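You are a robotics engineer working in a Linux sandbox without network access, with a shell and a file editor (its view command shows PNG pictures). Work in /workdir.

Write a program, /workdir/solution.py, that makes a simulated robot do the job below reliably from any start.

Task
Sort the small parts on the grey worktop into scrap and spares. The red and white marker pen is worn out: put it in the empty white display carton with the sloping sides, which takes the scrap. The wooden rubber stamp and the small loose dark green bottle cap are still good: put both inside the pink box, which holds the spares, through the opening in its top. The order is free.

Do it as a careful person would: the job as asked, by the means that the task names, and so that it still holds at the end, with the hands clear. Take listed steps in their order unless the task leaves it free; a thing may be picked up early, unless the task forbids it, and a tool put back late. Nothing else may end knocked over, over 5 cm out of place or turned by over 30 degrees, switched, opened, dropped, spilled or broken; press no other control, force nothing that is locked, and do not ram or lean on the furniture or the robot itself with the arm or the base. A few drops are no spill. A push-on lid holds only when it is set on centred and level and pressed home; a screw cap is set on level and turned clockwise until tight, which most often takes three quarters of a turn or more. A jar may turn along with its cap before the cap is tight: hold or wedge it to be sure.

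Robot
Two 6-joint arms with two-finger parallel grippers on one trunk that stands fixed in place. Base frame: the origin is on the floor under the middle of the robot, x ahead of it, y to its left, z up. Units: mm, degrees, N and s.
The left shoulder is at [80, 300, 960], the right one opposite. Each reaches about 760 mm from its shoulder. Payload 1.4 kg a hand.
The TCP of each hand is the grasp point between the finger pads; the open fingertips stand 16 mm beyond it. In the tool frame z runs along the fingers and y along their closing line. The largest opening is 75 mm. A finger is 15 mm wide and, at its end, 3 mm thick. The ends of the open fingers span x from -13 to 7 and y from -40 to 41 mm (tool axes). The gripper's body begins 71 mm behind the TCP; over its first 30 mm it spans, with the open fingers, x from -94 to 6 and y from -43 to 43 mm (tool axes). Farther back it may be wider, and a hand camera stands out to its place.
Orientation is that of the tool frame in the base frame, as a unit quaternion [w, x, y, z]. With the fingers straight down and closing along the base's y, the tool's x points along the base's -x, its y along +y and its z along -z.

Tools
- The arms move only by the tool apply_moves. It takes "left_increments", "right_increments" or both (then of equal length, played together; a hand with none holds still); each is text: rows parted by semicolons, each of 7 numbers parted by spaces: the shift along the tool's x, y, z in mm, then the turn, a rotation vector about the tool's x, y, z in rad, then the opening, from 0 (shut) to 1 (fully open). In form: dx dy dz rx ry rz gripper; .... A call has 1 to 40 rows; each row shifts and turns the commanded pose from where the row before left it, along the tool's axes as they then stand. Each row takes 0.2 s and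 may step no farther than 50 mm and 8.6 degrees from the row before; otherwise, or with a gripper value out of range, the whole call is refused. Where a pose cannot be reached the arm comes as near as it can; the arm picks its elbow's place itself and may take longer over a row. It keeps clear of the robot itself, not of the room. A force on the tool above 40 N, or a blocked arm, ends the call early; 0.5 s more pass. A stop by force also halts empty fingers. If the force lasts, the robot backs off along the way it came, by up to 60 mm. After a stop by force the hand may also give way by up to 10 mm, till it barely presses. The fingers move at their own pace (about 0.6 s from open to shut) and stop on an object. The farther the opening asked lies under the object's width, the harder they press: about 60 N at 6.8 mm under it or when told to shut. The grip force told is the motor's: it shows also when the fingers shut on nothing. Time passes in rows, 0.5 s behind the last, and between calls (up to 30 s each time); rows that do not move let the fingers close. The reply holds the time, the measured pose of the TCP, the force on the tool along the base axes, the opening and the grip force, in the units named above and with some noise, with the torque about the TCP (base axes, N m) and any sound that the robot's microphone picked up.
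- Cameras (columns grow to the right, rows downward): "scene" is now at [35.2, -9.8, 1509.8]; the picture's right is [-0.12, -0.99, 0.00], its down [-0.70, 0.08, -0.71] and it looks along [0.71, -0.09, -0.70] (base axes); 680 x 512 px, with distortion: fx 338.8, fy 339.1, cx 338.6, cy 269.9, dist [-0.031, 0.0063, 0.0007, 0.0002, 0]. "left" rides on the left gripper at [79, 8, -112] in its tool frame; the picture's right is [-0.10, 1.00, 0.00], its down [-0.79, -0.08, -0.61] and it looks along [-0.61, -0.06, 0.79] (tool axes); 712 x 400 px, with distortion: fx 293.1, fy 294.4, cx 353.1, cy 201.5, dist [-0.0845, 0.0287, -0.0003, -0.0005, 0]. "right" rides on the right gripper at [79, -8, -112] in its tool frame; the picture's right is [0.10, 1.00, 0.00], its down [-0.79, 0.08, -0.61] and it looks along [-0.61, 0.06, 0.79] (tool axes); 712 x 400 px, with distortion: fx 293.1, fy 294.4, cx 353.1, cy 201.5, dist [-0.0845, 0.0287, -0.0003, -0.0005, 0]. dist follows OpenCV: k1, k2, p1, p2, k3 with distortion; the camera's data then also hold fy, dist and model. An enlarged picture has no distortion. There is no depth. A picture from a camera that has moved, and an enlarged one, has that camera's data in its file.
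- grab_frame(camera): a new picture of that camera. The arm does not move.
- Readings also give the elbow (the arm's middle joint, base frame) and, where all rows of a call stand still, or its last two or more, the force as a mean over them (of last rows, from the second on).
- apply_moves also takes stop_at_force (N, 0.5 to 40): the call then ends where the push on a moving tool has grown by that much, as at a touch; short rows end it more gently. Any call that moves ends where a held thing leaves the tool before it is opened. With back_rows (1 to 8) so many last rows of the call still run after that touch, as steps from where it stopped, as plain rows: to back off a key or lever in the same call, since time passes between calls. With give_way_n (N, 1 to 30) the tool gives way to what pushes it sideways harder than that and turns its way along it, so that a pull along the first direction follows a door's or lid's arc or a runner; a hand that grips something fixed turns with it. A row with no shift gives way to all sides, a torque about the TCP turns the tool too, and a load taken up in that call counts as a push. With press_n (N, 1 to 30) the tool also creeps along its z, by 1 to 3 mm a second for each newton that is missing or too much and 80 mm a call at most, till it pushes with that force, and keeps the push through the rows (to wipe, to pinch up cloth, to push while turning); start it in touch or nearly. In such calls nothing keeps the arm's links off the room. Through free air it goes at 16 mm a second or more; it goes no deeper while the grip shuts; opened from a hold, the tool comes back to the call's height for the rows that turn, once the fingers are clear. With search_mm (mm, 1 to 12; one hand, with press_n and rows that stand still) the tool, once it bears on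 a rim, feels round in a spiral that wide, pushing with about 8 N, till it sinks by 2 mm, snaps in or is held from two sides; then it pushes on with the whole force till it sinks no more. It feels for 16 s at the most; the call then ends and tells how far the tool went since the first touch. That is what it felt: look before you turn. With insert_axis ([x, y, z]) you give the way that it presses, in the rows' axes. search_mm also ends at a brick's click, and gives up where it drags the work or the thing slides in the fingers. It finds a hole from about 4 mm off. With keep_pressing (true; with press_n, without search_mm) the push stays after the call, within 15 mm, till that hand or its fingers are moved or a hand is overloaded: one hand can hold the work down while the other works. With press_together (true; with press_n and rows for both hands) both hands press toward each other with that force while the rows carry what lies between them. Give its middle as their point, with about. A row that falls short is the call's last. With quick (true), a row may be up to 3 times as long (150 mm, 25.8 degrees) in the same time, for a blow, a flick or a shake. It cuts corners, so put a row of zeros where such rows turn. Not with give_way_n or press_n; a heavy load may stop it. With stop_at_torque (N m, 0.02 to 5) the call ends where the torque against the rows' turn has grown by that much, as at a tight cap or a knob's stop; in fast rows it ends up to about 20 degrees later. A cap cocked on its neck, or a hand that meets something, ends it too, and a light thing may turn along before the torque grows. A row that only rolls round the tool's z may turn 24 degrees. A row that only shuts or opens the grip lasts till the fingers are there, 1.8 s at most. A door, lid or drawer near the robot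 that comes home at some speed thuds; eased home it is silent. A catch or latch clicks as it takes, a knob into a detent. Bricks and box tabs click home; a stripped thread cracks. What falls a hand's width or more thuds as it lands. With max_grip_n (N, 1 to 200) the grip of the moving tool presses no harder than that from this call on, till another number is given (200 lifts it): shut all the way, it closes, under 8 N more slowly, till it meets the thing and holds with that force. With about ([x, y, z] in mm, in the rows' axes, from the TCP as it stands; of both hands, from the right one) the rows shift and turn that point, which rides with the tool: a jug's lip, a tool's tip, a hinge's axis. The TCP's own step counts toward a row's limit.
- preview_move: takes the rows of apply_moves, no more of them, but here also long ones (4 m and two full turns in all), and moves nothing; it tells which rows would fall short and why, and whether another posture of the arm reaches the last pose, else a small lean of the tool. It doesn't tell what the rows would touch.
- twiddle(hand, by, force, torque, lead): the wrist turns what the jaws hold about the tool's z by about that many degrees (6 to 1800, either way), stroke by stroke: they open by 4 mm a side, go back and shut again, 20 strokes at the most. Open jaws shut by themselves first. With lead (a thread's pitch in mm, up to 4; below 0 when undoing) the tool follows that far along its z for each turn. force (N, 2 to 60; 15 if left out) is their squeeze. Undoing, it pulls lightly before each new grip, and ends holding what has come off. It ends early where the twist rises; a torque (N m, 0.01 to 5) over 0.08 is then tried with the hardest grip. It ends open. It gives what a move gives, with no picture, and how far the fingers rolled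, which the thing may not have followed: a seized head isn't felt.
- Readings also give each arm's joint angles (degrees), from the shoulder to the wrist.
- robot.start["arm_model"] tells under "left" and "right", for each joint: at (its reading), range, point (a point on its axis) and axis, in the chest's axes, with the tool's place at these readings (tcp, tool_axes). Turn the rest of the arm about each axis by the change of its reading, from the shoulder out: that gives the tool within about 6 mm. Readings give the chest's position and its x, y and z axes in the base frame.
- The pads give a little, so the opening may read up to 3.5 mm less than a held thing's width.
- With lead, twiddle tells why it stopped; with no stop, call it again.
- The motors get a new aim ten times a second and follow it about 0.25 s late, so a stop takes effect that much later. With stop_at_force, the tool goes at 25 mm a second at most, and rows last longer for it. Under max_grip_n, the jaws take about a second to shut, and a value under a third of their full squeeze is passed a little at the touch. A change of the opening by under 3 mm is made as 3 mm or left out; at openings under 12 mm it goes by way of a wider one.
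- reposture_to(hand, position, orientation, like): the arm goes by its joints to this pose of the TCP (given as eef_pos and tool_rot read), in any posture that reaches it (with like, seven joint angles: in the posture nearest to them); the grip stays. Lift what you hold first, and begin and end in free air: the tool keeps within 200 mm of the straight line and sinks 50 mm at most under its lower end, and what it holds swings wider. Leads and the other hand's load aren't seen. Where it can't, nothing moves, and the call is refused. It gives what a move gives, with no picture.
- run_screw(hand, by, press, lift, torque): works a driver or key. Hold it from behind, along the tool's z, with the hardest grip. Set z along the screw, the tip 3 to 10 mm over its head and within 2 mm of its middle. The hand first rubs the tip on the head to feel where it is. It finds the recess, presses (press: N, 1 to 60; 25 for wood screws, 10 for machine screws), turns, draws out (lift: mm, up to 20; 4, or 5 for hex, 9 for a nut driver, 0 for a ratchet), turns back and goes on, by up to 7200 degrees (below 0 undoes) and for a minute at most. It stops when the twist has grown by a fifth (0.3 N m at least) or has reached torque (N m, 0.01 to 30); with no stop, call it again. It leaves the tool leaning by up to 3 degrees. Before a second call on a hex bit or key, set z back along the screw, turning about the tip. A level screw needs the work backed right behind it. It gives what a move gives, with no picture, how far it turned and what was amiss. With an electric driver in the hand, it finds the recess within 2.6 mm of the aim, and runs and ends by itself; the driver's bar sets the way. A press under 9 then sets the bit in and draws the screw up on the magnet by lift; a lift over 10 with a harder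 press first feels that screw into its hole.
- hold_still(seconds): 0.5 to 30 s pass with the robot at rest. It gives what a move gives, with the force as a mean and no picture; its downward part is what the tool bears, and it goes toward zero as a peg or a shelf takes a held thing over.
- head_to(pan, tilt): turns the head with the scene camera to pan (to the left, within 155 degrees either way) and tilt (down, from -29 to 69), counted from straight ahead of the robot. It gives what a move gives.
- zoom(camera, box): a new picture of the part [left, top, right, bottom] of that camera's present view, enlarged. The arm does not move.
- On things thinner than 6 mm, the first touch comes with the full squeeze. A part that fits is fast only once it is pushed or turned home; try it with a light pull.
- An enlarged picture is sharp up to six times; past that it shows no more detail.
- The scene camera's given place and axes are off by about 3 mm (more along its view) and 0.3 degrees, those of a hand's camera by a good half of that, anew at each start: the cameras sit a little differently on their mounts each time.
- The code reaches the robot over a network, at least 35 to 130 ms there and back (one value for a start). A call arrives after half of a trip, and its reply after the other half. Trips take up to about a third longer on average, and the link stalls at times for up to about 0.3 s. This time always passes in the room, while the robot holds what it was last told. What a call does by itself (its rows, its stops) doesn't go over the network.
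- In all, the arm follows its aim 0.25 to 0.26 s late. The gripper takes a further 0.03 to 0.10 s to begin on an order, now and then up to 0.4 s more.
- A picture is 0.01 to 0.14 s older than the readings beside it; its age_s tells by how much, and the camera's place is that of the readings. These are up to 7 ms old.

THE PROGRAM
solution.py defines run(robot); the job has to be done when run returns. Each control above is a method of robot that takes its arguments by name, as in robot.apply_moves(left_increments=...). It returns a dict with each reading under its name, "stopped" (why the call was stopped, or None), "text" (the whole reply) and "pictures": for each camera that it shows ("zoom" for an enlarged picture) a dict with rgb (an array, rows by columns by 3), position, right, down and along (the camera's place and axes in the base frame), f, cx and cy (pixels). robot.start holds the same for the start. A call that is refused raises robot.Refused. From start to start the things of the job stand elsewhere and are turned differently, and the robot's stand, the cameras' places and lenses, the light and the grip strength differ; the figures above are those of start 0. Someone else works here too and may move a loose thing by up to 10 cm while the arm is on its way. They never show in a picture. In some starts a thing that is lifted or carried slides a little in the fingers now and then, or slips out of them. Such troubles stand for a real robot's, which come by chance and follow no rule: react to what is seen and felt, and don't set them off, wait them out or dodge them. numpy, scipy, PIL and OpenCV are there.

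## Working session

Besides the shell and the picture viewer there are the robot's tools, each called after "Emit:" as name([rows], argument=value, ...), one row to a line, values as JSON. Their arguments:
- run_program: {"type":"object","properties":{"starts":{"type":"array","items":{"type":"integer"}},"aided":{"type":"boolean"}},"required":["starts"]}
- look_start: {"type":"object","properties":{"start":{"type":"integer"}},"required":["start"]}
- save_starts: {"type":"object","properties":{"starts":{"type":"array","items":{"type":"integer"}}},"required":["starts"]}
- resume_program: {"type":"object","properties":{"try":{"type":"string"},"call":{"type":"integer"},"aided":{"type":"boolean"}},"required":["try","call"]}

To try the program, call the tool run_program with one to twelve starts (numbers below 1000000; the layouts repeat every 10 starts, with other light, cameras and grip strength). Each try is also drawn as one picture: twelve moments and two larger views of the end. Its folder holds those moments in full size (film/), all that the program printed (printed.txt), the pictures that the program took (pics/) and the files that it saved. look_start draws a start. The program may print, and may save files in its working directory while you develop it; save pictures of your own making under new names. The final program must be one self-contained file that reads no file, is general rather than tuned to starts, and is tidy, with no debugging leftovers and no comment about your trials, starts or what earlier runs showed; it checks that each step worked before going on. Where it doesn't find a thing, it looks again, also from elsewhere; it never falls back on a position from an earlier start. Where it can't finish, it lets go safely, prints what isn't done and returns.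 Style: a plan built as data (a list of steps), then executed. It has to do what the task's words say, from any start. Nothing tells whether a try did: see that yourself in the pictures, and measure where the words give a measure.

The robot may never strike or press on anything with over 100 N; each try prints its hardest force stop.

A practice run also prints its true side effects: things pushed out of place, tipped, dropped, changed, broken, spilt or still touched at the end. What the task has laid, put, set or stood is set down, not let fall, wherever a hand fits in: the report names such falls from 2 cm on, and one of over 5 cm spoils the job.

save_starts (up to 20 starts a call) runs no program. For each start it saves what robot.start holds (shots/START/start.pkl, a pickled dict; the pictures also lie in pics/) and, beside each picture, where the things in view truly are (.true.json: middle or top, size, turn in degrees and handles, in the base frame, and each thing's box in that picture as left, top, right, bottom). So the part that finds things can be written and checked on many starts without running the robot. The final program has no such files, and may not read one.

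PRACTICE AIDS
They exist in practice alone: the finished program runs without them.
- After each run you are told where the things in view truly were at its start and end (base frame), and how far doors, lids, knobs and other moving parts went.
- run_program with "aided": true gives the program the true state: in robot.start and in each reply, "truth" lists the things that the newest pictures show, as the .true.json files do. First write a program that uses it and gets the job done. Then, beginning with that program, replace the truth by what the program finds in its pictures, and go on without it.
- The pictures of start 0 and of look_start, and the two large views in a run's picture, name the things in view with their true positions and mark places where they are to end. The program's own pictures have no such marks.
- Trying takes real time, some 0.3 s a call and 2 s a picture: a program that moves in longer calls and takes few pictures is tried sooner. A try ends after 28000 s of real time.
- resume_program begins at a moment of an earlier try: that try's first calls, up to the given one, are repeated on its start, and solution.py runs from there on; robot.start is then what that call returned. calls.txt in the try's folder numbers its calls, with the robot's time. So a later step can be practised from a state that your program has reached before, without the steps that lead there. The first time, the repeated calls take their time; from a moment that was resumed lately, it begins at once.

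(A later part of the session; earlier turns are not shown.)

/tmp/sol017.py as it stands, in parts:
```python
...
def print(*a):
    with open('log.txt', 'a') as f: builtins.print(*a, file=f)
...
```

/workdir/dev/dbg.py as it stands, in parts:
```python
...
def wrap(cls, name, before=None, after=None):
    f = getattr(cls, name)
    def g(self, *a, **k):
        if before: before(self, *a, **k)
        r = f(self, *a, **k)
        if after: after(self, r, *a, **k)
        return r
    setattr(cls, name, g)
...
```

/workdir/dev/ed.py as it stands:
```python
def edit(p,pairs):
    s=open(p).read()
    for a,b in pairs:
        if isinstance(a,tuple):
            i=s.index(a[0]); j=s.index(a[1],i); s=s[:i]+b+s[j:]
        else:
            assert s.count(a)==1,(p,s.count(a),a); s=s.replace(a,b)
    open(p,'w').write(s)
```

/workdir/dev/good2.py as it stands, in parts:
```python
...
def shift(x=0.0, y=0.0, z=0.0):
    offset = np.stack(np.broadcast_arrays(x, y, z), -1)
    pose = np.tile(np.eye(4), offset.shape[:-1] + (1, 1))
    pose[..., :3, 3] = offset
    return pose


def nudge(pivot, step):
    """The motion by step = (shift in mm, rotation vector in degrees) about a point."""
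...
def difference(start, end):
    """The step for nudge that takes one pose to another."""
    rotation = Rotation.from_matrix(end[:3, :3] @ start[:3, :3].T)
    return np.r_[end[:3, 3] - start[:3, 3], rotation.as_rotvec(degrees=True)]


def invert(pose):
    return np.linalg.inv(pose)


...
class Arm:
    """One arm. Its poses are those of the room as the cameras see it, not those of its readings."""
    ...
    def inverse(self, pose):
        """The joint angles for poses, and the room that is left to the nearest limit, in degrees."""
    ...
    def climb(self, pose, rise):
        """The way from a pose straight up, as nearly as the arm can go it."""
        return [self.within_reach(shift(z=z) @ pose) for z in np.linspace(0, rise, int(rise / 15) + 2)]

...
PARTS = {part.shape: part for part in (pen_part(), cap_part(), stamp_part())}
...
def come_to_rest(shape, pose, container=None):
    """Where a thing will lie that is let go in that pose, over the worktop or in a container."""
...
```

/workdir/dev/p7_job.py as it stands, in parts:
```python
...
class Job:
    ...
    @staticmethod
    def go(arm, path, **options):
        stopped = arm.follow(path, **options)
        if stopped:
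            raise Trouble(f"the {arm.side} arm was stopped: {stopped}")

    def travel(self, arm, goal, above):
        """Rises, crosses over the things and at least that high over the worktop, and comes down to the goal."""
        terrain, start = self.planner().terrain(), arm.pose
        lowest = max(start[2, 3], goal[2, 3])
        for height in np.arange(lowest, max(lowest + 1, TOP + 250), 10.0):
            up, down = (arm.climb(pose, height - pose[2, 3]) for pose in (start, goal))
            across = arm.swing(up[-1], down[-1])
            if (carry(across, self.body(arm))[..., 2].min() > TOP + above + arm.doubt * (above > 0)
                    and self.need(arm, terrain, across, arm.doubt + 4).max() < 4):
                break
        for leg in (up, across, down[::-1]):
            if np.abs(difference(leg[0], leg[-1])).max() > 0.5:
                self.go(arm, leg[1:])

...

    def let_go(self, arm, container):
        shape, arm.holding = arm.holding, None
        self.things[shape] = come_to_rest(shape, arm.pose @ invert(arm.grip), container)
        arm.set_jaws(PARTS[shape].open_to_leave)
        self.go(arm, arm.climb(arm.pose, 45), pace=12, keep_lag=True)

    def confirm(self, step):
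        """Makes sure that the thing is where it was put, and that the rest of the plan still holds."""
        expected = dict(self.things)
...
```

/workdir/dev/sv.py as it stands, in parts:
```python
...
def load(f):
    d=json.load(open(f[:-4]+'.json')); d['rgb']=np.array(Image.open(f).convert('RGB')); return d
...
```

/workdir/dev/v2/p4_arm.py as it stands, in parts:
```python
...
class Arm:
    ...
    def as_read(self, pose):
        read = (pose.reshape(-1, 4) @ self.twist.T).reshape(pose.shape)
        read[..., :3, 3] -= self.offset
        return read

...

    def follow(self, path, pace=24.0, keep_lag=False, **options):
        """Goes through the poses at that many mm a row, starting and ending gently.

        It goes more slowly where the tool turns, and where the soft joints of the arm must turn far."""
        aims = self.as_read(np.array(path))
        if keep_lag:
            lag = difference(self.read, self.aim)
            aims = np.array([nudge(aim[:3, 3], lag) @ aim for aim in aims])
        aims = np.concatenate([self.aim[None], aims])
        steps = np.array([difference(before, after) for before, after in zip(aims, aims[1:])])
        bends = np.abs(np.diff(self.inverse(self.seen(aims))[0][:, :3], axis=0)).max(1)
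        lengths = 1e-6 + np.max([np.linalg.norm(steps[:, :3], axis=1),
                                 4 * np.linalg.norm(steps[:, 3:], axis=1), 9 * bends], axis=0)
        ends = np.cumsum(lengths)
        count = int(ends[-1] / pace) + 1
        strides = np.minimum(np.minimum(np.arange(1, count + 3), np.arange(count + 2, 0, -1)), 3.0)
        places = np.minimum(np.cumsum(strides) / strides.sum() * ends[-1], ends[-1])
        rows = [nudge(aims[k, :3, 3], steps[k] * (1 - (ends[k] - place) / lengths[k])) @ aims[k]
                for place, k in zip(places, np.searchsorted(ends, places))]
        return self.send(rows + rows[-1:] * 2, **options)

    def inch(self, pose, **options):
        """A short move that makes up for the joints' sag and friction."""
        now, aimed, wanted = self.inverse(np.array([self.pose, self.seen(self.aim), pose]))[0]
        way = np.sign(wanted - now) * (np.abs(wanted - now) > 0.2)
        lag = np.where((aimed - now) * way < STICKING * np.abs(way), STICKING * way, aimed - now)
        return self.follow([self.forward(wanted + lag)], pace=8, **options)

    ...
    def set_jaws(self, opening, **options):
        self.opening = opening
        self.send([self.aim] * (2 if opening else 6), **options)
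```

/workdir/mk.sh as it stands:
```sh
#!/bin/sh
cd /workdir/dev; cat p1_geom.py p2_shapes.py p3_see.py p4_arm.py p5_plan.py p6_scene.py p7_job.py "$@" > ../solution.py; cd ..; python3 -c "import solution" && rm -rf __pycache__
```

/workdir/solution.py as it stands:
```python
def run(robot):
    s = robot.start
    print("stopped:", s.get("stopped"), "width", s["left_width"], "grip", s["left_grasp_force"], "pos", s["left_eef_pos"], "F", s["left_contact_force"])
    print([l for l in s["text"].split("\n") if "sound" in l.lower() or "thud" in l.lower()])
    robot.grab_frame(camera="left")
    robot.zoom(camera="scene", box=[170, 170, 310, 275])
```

```bash
cd /workdir && cp dev/good2.py solution.py && cat > dev/cl.py <<'E'
import pickle,types,json,sys
exec(''.join(open(f'/workdir/dev/{f}.py').read() for f in ['p1_geom','p2_shapes','p3_see','p4_arm']))
np.set_printoptions(suppress=True,precision=1,linewidth=200)
robot=types.SimpleNamespace(start=pickle.load(open('/workdir/shots/5/start.pkl','rb')))
arm=Arm(robot,'left')
def read(f):
    d=json.load(open(f)); T=shift(*d['position']); T[:3,:3]=Rotation.from_matrix(np.column_stack([d[k] for k in ('right','down','along')])).as_matrix(); return T@invert(arm.mount)
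for f in ['runs/020_start6875/pics/213_left.json','runs/021_start6875/pics/216_left.json']:
    arm.read=p=read(f); print(p[:3,3],'tilt',np.degrees(np.arccos(-p[2,2])).round(),*arm.inverse(p))
    for z,q in zip(np.linspace(0,45,5),arm.climb(p,45)): print('  ',z,'room straight',arm.inverse(shift(z=z)@p)[1].round(1),'climb',difference(p,q))
E
python3 dev/cl.py; md5sum solution.py
```

```text
[685.  252.3 908.2] tilt 44.0 [-3.4 56.9 45.1 34.5 -5.7  7.4] 8.579081303138423
   0.0 room straight 8.6 climb [0. 0. 0. 0. 0. 0.]
   11.25 room straight 6.8 climb [ 0.   0.  11.2  0.   0.   0. ]
   22.5 room straight 4.9 climb [ 0.   0.  22.5  0.   0.   0. ]
   33.75 room straight 2.9 climb [ 0.   0.  33.8 -0.2 -2.   0. ]
   45.0 room straight 0.8 climb [ 0.   0.  45.  -0.2 -2.   0. ]
[681.1 253.8 902.2] tilt 43.0 [-3.4 56.7 46.2 34.7 -5.1  7.3] 9.249831286245325
   0.0 room straight 9.2 climb [0. 0. 0. 0. 0. 0.]
   11.25 room straight 7.5 climb [ 0.   0.  11.2  0.   0.   0. ]
   22.5 room straight 5.6 climb [ 0.   0.  22.5  0.   0.   0. ]
   33.75 room straight 3.7 climb [ 0.   0.  33.8  0.   0.   0. ]
   45.0 room straight 1.6 climb [ 0.   0.  45.  -0.1 -2.  -0. ]
fcd2229ed0de2c5e2bacc701b3eb9d43  solution.py
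```

```bash
cd /workdir/dev && mkdir -p v3 && cp p*.py v3/ && python3 - <<'E'
exec(open('ed.py').read())
edit('p7_job.py', [
('''    def let_go(self, arm, container):
        shape, arm.holding = arm.holding, None
        self.things[shape] = come_to_rest(shape, arm.pose @ invert(arm.grip), container)
        arm.set_jaws(PARTS[shape].open_to_leave)
        self.go(arm, arm.climb(arm.pose, 45), pace=12, keep_lag=True)
''','''    def let_go(self, arm, container):
        """Opens the jaws a little, and draws the fingers straight up in short moves."""
        shape, arm.holding, way_out = arm.holding, None, arm.climb(arm.pose, 45)
        self.things[shape] = come_to_rest(shape, arm.pose @ invert(arm.grip), container)
        arm.set_jaws(PARTS[shape].open_to_leave)
        for pose in way_out[1:]:
            self.heed(arm, arm.inch(pose))
'''),
('''    def go(arm, path, **options):
        stopped = arm.follow(path, **options)
        if stopped:
''','''    def heed(arm, stopped):
        if stopped:
'''),
('self.go(arm, leg[1:])','self.heed(arm, arm.follow(leg[1:]))'),
])
edit('p4_arm.py', [
('def follow(self, path, pace=24.0, keep_lag=False, **options):','def follow(self, path, pace=24.0, **options):'),
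('''        aims = self.as_read(np.array(path))
        if keep_lag:
            lag = difference(self.read, self.aim)
            aims = np.array([nudge(aim[:3, 3], lag) @ aim for aim in aims])
        aims = np.concatenate([self.aim[None], aims])
''','''        aims = np.concatenate([self.aim[None], self.as_read(np.array(path))])
''')])
E
grep -n "\.go(\|keep_lag" p*.py; cat > out.py <<'E'
OUT = [None]
def _b(j, arm, c): OUT[0] = [arm.pose, arm.holding.name, []]
def _a(j, r, arm, c): print('  OUT', OUT[0][1], ' '.join(str(x) for x in OUT[0][2])); OUT[0] = None
wrap(Job, 'let_go', _b, _a)
wrap(Arm, 'send', None, lambda a, r, aims, **k: OUT[0] and OUT[0][2].append(difference(OUT[0][0], a.pose)[:3].round()))
E
cd .. && ./mk.sh dbg.py out.py && echo built
```

```text
built
```

Emit:
run_program(starts=[6875,84,206,201])

```text
start 6875: the program ran to its end; ended at 556 s after 212 calls; force stops 0; side effects: none; picture: runs/023_start6875/film.png
truly, at the start (base frame, mm): rubber stamp middle [527.0, 287.0, 909.0], turned -82.0 degrees; pink sweets box middle [655.0, 232.0, 897.0], turned -12.0 degrees; marker pen middle [451.0, 39.0, 879.0], turned 119.0 degrees; display carton middle [653.0, 38.0, 917.0], turned -72.0 degrees; lid middle [500.0, -70.0, 884.0], turned -90.0 degrees; sponge middle [495.0, 655.0, 956.0]; microfibre cloth middle [661.0, -512.0, 873.0], its own corners [[484.0, -354.0, 873.0], [505.0, -677.0, 874.0], [827.0, -663.0, 873.0], [807.0, -341.0, 875.0]], 100% lying open; cleaning cupboard drawer middle [637.0, -511.0, 740.0], slid to 0.0 (shut 0.0, open 445.0); spray bottle middle [580.0, 560.0, 1075.0], turned 10.0 degrees; spray bottle trigger middle [544.0, 554.0, 1165.0], turned to -0.0 degrees (shut 0.0, open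 20.0); top side unit drawer middle [637.0, 40.0, 744.0], slid to 0.0 (shut 0.0, open 445.0)
truly, at the end (base frame, mm): rubber stamp middle [736.0, 178.0, 913.0], turned -101.0 degrees; pink sweets box middle [713.0, 201.0, 897.0], turned -11.0 degrees; marker pen middle [640.0, 50.0, 882.0], turned -138.0 degrees; display carton middle [653.0, 39.0, 917.0], turned -72.0 degrees; lid middle [770.0, 222.0, 886.0], turned -42.0 degrees; sponge middle [495.0, 655.0, 956.0]; spray bottle trigger middle [544.0, 554.0, 1165.0], turned to -0.0 degrees (shut 0.0, open 20.0); spray bottle middle [580.0, 560.0, 1075.0], turned 10.0 degrees
truly, parts that move: cleaning cupboard drawer slides from 0 (shut) to 445 (open) mm: 0 at the start, 0 to 0 on the way, 0 at the end; spray bottle trigger turns from 0 (shut) to 20 (open) degrees: -0 at the start, -0 to -0 on the way, -0 at the end; top side unit drawer slides from 0 (shut) to 445 (open) mm: 0 at the start, 0 to 0 on the way, 0 at the end; barcode scanner trigger turns from 0 (shut) to 12 (open) degrees: -0 at the start, -0 to -0 on the way, -0 at the end; second side unit drawer slides from 0 (shut) to 445 (open) mm: 0 at the start, 0 to 0 on the way, 0 at the end; third side unit drawer slides from 0 (shut) to 445 (open) mm: 0 at the start, 0 to 0 on the way, 0 at the end

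start 84: the program ran to its end; ended at 557 s after 208 calls; force stops 0; side effects: none; picture: runs/023_start84/film.png
truly, at the start (base frame, mm): rubber stamp middle [444.0, -61.0, 909.0], turned 166.0 degrees; pink sweets box middle [577.0, 36.0, 897.0], turned 167.0 degrees; marker pen middle [473.0, -193.0, 879.0], turned -12.0 degrees; display carton middle [655.0, -176.0, 917.0], turned 158.0 degrees; lid middle [500.0, -273.0, 884.0], turned -90.0 degrees; spray bottle middle [580.0, 510.0, 1075.0], turned 10.0 degrees; microfibre cloth middle [661.0, -562.0, 873.0], its own corners [[484.0, -404.0, 873.0], [505.0, -727.0, 874.0], [827.0, -713.0, 873.0], [807.0, -391.0, 875.0]], 100% lying open; cleaning cupboard drawer middle [637.0, -561.0, 740.0], slid to 0.0 (shut 0.0, open 445.0); shampoo bottle middle [692.0, 533.0, 1030.0], turned -14.0 degrees; top side unit drawer middle [637.0, -10.0, 744.0], slid to 0.0 (shut 0.0, open 445.0); ink pad middle [850.0, -253.0, 878.0], turned -90.0 degrees
truly, at the end (base frame, mm): rubber stamp middle [563.0, 58.0, 913.0], turned -113.0 degrees; pink sweets box middle [577.0, 36.0, 897.0], turned 167.0 degrees; marker pen middle [672.0, -168.0, 883.0], turned 33.0 degrees; display carton middle [655.0, -176.0, 917.0], turned 158.0 degrees; lid middle [556.0, 14.0, 888.0], turned -102.0 degrees; sponge middle [495.0, 605.0, 956.0]; spray bottle trigger middle [544.0, 504.0, 1165.0], turned to -0.0 degrees (shut 0.0, open 20.0); spray bottle middle [580.0, 510.0, 1075.0], turned 10.0 degrees
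truly, parts that move: cleaning cupboard drawer slides from 0 (shut) to 445 (open) mm: 0 at the start, 0 to 0 on the way, 0 at the end; top side unit drawer slides from 0 (shut) to 445 (open) mm: 0 at the start, 0 to 0 on the way, 0 at the end; spray bottle trigger turns from 0 (shut) to 20 (open) degrees: -0 at the start, -0 to -0 on the way, -0 at the end; barcode scanner trigger turns from 0 (shut) to 12 (open) degrees: -0 at the start, -0 to -0 on the way, -0 at the end; second side unit drawer slides from 0 (shut) to 445 (open) mm: 0 at the start, 0 to 0 on the way, 0 at the end; third side unit drawer slides from 0 (shut) to 445 (open) mm: 0 at the start, 0 to 0 on the way, 0 at the end

start 206: the program ran to its end; ended at 498 s after 193 calls; force stops 0; side effects: none; picture: runs/023_start206/film.png
truly, at the start (base frame, mm): rubber stamp middle [453.0, 268.0, 909.0], turned -70.0 degrees; pink sweets box middle [605.0, 269.0, 897.0], turned 105.0 degrees; marker pen middle [541.0, 59.0, 879.0], turned -75.0 degrees; display carton middle [660.0, 13.0, 917.0], turned 0.0 degrees; lid middle [500.0, -67.0, 884.0], turned -90.0 degrees; microfibre cloth middle [661.0, -512.0, 873.0], its own corners [[484.0, -354.0, 873.0], [505.0, -677.0, 874.0], [827.0, -663.0, 873.0], [807.0, -341.0, 875.0]], 100% lying open; cleaning cupboard drawer middle [637.0, -511.0, 740.0], slid to 0.0 (shut 0.0, open 445.0); spray bottle middle [580.0, 560.0, 1075.0], turned 10.0 degrees; sponge middle [495.0, 655.0, 956.0]; top side unit drawer middle [637.0, 40.0, 744.0], slid to 0.0 (shut 0.0, open 445.0); spray bottle trigger middle [544.0, 554.0, 1165.0], turned to -0.0 degrees (shut 0.0, open 20.0)
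truly, at the end (base frame, mm): rubber stamp middle [616.0, 295.0, 913.0], turned -155.0 degrees; pink sweets box middle [605.0, 269.0, 897.0], turned 105.0 degrees; marker pen middle [663.0, -15.0, 882.0], turned -54.0 degrees; display carton middle [660.0, 13.0, 917.0], turned 0.0 degrees; sponge middle [495.0, 655.0, 956.0]; spray bottle trigger middle [544.0, 554.0, 1165.0], turned to -0.0 degrees (shut 0.0, open 20.0); spray bottle middle [580.0, 560.0, 1075.0], turned 10.0 degrees
truly, parts that move: cleaning cupboard drawer slides from 0 (shut) to 445 (open) mm: 0 at the start, 0 to 0 on the way, 0 at the end; top side unit drawer slides from 0 (shut) to 445 (open) mm: 0 at the start, 0 to 0 on the way, 0 at the end; spray bottle trigger turns from 0 (shut) to 20 (open) degrees: -0 at the start, -0 to -0 on the way, -0 at the end; barcode scanner trigger turns from 0 (shut) to 12 (open) degrees: -0 at the start, -0 to -0 on the way, -0 at the end; second side unit drawer slides from 0 (shut) to 445 (open) mm: 0 at the start, 0 to 0 on the way, 0 at the end; third side unit drawer slides from 0 (shut) to 445 (open) mm: 0 at the start, 0 to 0 on the way, 0 at the end

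start 201: the program ran to its end; ended at 493 s after 184 calls; force stops 0; side effects: none; picture: runs/023_start201/film.png
truly, at the start (base frame, mm): rubber stamp middle [549.0, 198.0, 909.0], turned 76.0 degrees; pink sweets box middle [653.0, 51.0, 897.0], turned -93.0 degrees; marker pen middle [466.0, -153.0, 879.0], turned 23.0 degrees; display carton middle [642.0, -214.0, 917.0], turned 29.0 degrees; lid middle [500.0, -239.0, 884.0], turned -90.0 degrees; spray bottle middle [580.0, 510.0, 1075.0], turned 10.0 degrees; microfibre cloth middle [661.0, -562.0, 873.0], its own corners [[484.0, -404.0, 873.0], [505.0, -727.0, 874.0], [827.0, -713.0, 873.0], [807.0, -391.0, 875.0]], 100% lying open; spray bottle trigger middle [544.0, 504.0, 1165.0], turned to -0.0 degrees (shut 0.0, open 20.0); cleaning cupboard drawer middle [637.0, -561.0, 740.0], slid to 0.0 (shut 0.0, open 445.0); top side unit drawer middle [637.0, -10.0, 744.0], slid to 0.0 (shut 0.0, open 445.0); shampoo bottle middle [730.0, 493.0, 1030.0], turned 58.0 degrees; ink pad middle [850.0, -219.0, 878.0], turned -90.0 degrees; barcode scanner trigger middle [797.0, 125.0, 995.0], turned to -0.0 degrees (shut 0.0, open 12.0)
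truly, at the end (base frame, mm): rubber stamp middle [667.0, 32.0, 913.0], turned 8.0 degrees; pink sweets box middle [653.0, 51.0, 897.0], turned -93.0 degrees; marker pen middle [650.0, -229.0, 882.0], turned -25.0 degrees; display carton middle [642.0, -214.0, 917.0], turned 29.0 degrees; lid middle [623.0, 22.0, 886.0], turned -79.0 degrees; sponge middle [495.0, 605.0, 956.0]; spray bottle trigger middle [544.0, 504.0, 1165.0], turned to -0.0 degrees (shut 0.0, open 20.0); spray bottle middle [580.0, 510.0, 1075.0], turned 10.0 degrees
truly, parts that move: spray bottle trigger turns from 0 (shut) to 20 (open) degrees: -0 at the start, -0 to -0 on the way, -0 at the end; cleaning cupboard drawer slides from 0 (shut) to 445 (open) mm: 0 at the start, 0 to 0 on the way, 0 at the end; top side unit drawer slides from 0 (shut) to 445 (open) mm: 0 at the start, 0 to 0 on the way, 0 at the end; barcode scanner trigger turns from 0 (shut) to 12 (open) degrees: -0 at the start, -0 to -0 on the way, -0 at the end; second side unit drawer slides from 0 (shut) to 445 (open) mm: 0 at the start, 0 to 0 on the way, 0 at the end
```

```bash
cd /workdir && grep -h "OUT\|Planning" runs/023_*/log.txt | cut -c1-260; python3 dev/s.py 023 | cut -c1-330
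```

```text
  OUT marker pen [1. 0. 1.] [-1. -0. 10.] [ 1. -1. 23.] [-1. -0. 33.] [ 0.  1. 48.]
  OUT rubber stamp [-0.  0.  0.] [-1.  0.  4.] [ 0.  0. 23.] [-1. -0. 32.] [-0. -0. 48.]
  OUT bottle cap [-1. -1. -1.] [ 1.  0. 18.] [ 0.  0. 28.] [ 0.  0. 37.] [ 1.  0. 47.]
  OUT marker pen [ 0.  1. -1.] [-0.  1.  7.] [ 1.  1. 20.] [-0.  1. 28.] [-1. -1. 44.]
  OUT rubber stamp [ 0.  1. -1.] [-1. -1.  9.] [-0. -1. 23.] [-0. -1. 30.] [ 1. -0. 51.]
  OUT bottle cap [-3.  1. -4.] [-4.  1.  8.] [ 1.  0. 23.] [-1. -1. 34.] [-0.  0. 46.]
Planning anew: the pink box is not where it was
  OUT rubber stamp [-0. -0.  0.] [-2.  0.  3.] [ 1. -1. 26.] [-0.  0. 32.] [ 0. -0. 46.]
  OUT marker pen [ 0. -1.  1.] [-0.  1.  8.] [-1.  1. 21.] [-1.  0. 33.] [-1. -0. 45.]
  OUT bottle cap [-0. -0. -0.] [-1.  0.  8.] [ 1. -0. 26.] [ 0.  0. 34.] [-0. -0. 48.]
  OUT rubber stamp [-0. -1. -1.] [1. 0. 9.] [-0.  0. 22.] [-0. -0. 32.] [-1.  0. 47.]
Planning anew: the marker pen is not where it was
  OUT marker pen [-0.  0. -1.] [-2. -0.  6.] [-0. -0. 27.] [ 1.  0. 38.] [ 1.  0. 46.]
  OUT bottle cap [-2. -1. -5.] [-2. -0. 11.] [-0.  0. 23.] [-0.  0. 32.] [ 0.  1. 43.]
023_start201 
   pen r c12.6: w15.6 low12.1 <<OUT marker pen [1. 0. 1.] [-1. -0. 10.] [ 1. -1. 23.] [-1. -0. 33.] [ 0.  1>> 
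   stamp l c4.4: w30.0 low3.0 <<OUT rubber stamp [-0.  0.  0.] [-1.  0.  4.] [ 0.  0. 23.] [-1. -0. 32.] [->> 
   cap r c32.4: w23.0 low27.8 <<OUT bottle cap [-1. -1. -1.] [ 1.  0. 18.] [ 0.  0. 28.] [ 0.  0. 37.] [ 1.>>
023_start206 
   pen l c31.7: w15.8 low15.7 <<OUT marker pen [ 0.  1. -1.] [-0.  1.  7.] [ 1.  1. 20.] [-0.  1. 28.] [-1.>> 
   stamp l c3.6: w30.1 miss[0.3, 0.3, 2.4] low1.5 <<OUT rubber stamp [ 0.  1. -1.] [-1. -1.  9.] [-0. -1. 23.] [-0. -1. 30.] [ >> 
   cap l c11.1: w22.9 low18.1 <<OUT bottle cap [-3.  1. -4.] [-4.  1.  8.] [ 1.  0. 23.] [-1. -1. 34.] [-0.>>
023_start6875 
   stamp l c2.0: w30.0 L5FAIL(box 0.33/137 c0.18) <<pink box is not where it was>> box=1.59 
   stamp l c9.3: miss[0.9, -0.3, 2.5] low6.1 <<OUT rubber stamp [-0. -0.  0.] [-2.  0.  3.] [ 1. -1. 26.] [-0.  0. 32.] [ >> 
   pen l c7.4: w15.7 L14[load 0.64/84 [ 1.2 2.2 -1.5 0.2 0.6 1.3]] low4.6 <<OUT marker pen [ 0. -1.  1.] [-0.  1.  8.] [-1.  1. 21.] [-1.  0. 33.] [-1.>> 
   cap l c39.9: miss[-1.6, 2.1, 0.8] w23.0 low32.1 <<OUT bottle cap [-0. -0. -0.] [-1.  0.  8.] [ 1. -0. 26.] [ 0.  0. 34.] [-0.>>
023_start84 
   stamp l c2.7: w30.0 low2.5 <<OUT rubber stamp [-0. -1. -1.] [1. 0. 9.] [-0.  0. 22.] [-0. -0. 32.] [-1. >> 
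   pen r c14.9: L9FAIL(pen 0.00/156 c0.03) <<marker pen is not where it was>> 
   pen r c14.8: w15.8 miss[0.8, -0.1, -2.1] low4.6 <<OUT marker pen [-0.  0. -1.] [-2. -0.  6.] [-0. -0. 27.] [ 1.  0. 38.] [ 1.>> 
   cap r c12.4: w22.9 low18.6 <<OUT bottle cap [-2. -1. -5.] [-2. -0. 11.] [-0.  0. 23.] [-0.  0. 32.] [ 0.>>
```

```bash
cd /workdir && cat mk.sh && diff dev/v3/p4_arm.py dev/p4_arm.py; diff dev/v3/p7_job.py dev/p7_job.py; wc -l dev/p*.py
```

```text
#!/bin/sh
cd /workdir/dev; cat p1_geom.py p2_shapes.py p3_see.py p4_arm.py p5_plan.py p6_scene.py p7_job.py "$@" > ../solution.py; cd ..; python3 -c "import solution" && rm -rf __pycache__
123c123
<     def follow(self, path, pace=24.0, keep_lag=False, **options):
---
>     def follow(self, path, pace=24.0, **options):
127,131c127
<         aims = self.as_read(np.array(path))
<         if keep_lag:
<             lag = difference(self.read, self.aim)
<             aims = np.array([nudge(aim[:3, 3], lag) @ aim for aim in aims])
<         aims = np.concatenate([self.aim[None], aims])
---
>         aims = np.concatenate([self.aim[None], self.as_read(np.array(path))])
40,41c40
<     def go(arm, path, **options):
<         stopped = arm.follow(path, **options)
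---
>     def heed(arm, stopped):
57c56
<                 self.go(arm, leg[1:])
---
>                 self.heed(arm, arm.follow(leg[1:]))
199c198,199
<         shape, arm.holding = arm.holding, None
---
>         """Opens the jaws a little, and draws the fingers straight up in short moves."""
>         shape, arm.holding, way_out = arm.holding, None, arm.climb(arm.pose, 45)
202c202,203
<         self.go(arm, arm.climb(arm.pose, 45), pace=12, keep_lag=True)
---
>         for pose in way_out[1:]:
>             self.heed(arm, arm.inch(pose))
  141 dev/p1_geom.py
  157 dev/p2_shapes.py
  294 dev/p3_see.py
  153 dev/p4_arm.py
  436 dev/p5_plan.py
  133 dev/p6_scene.py
  274 dev/p7_job.py
 1588 total
```

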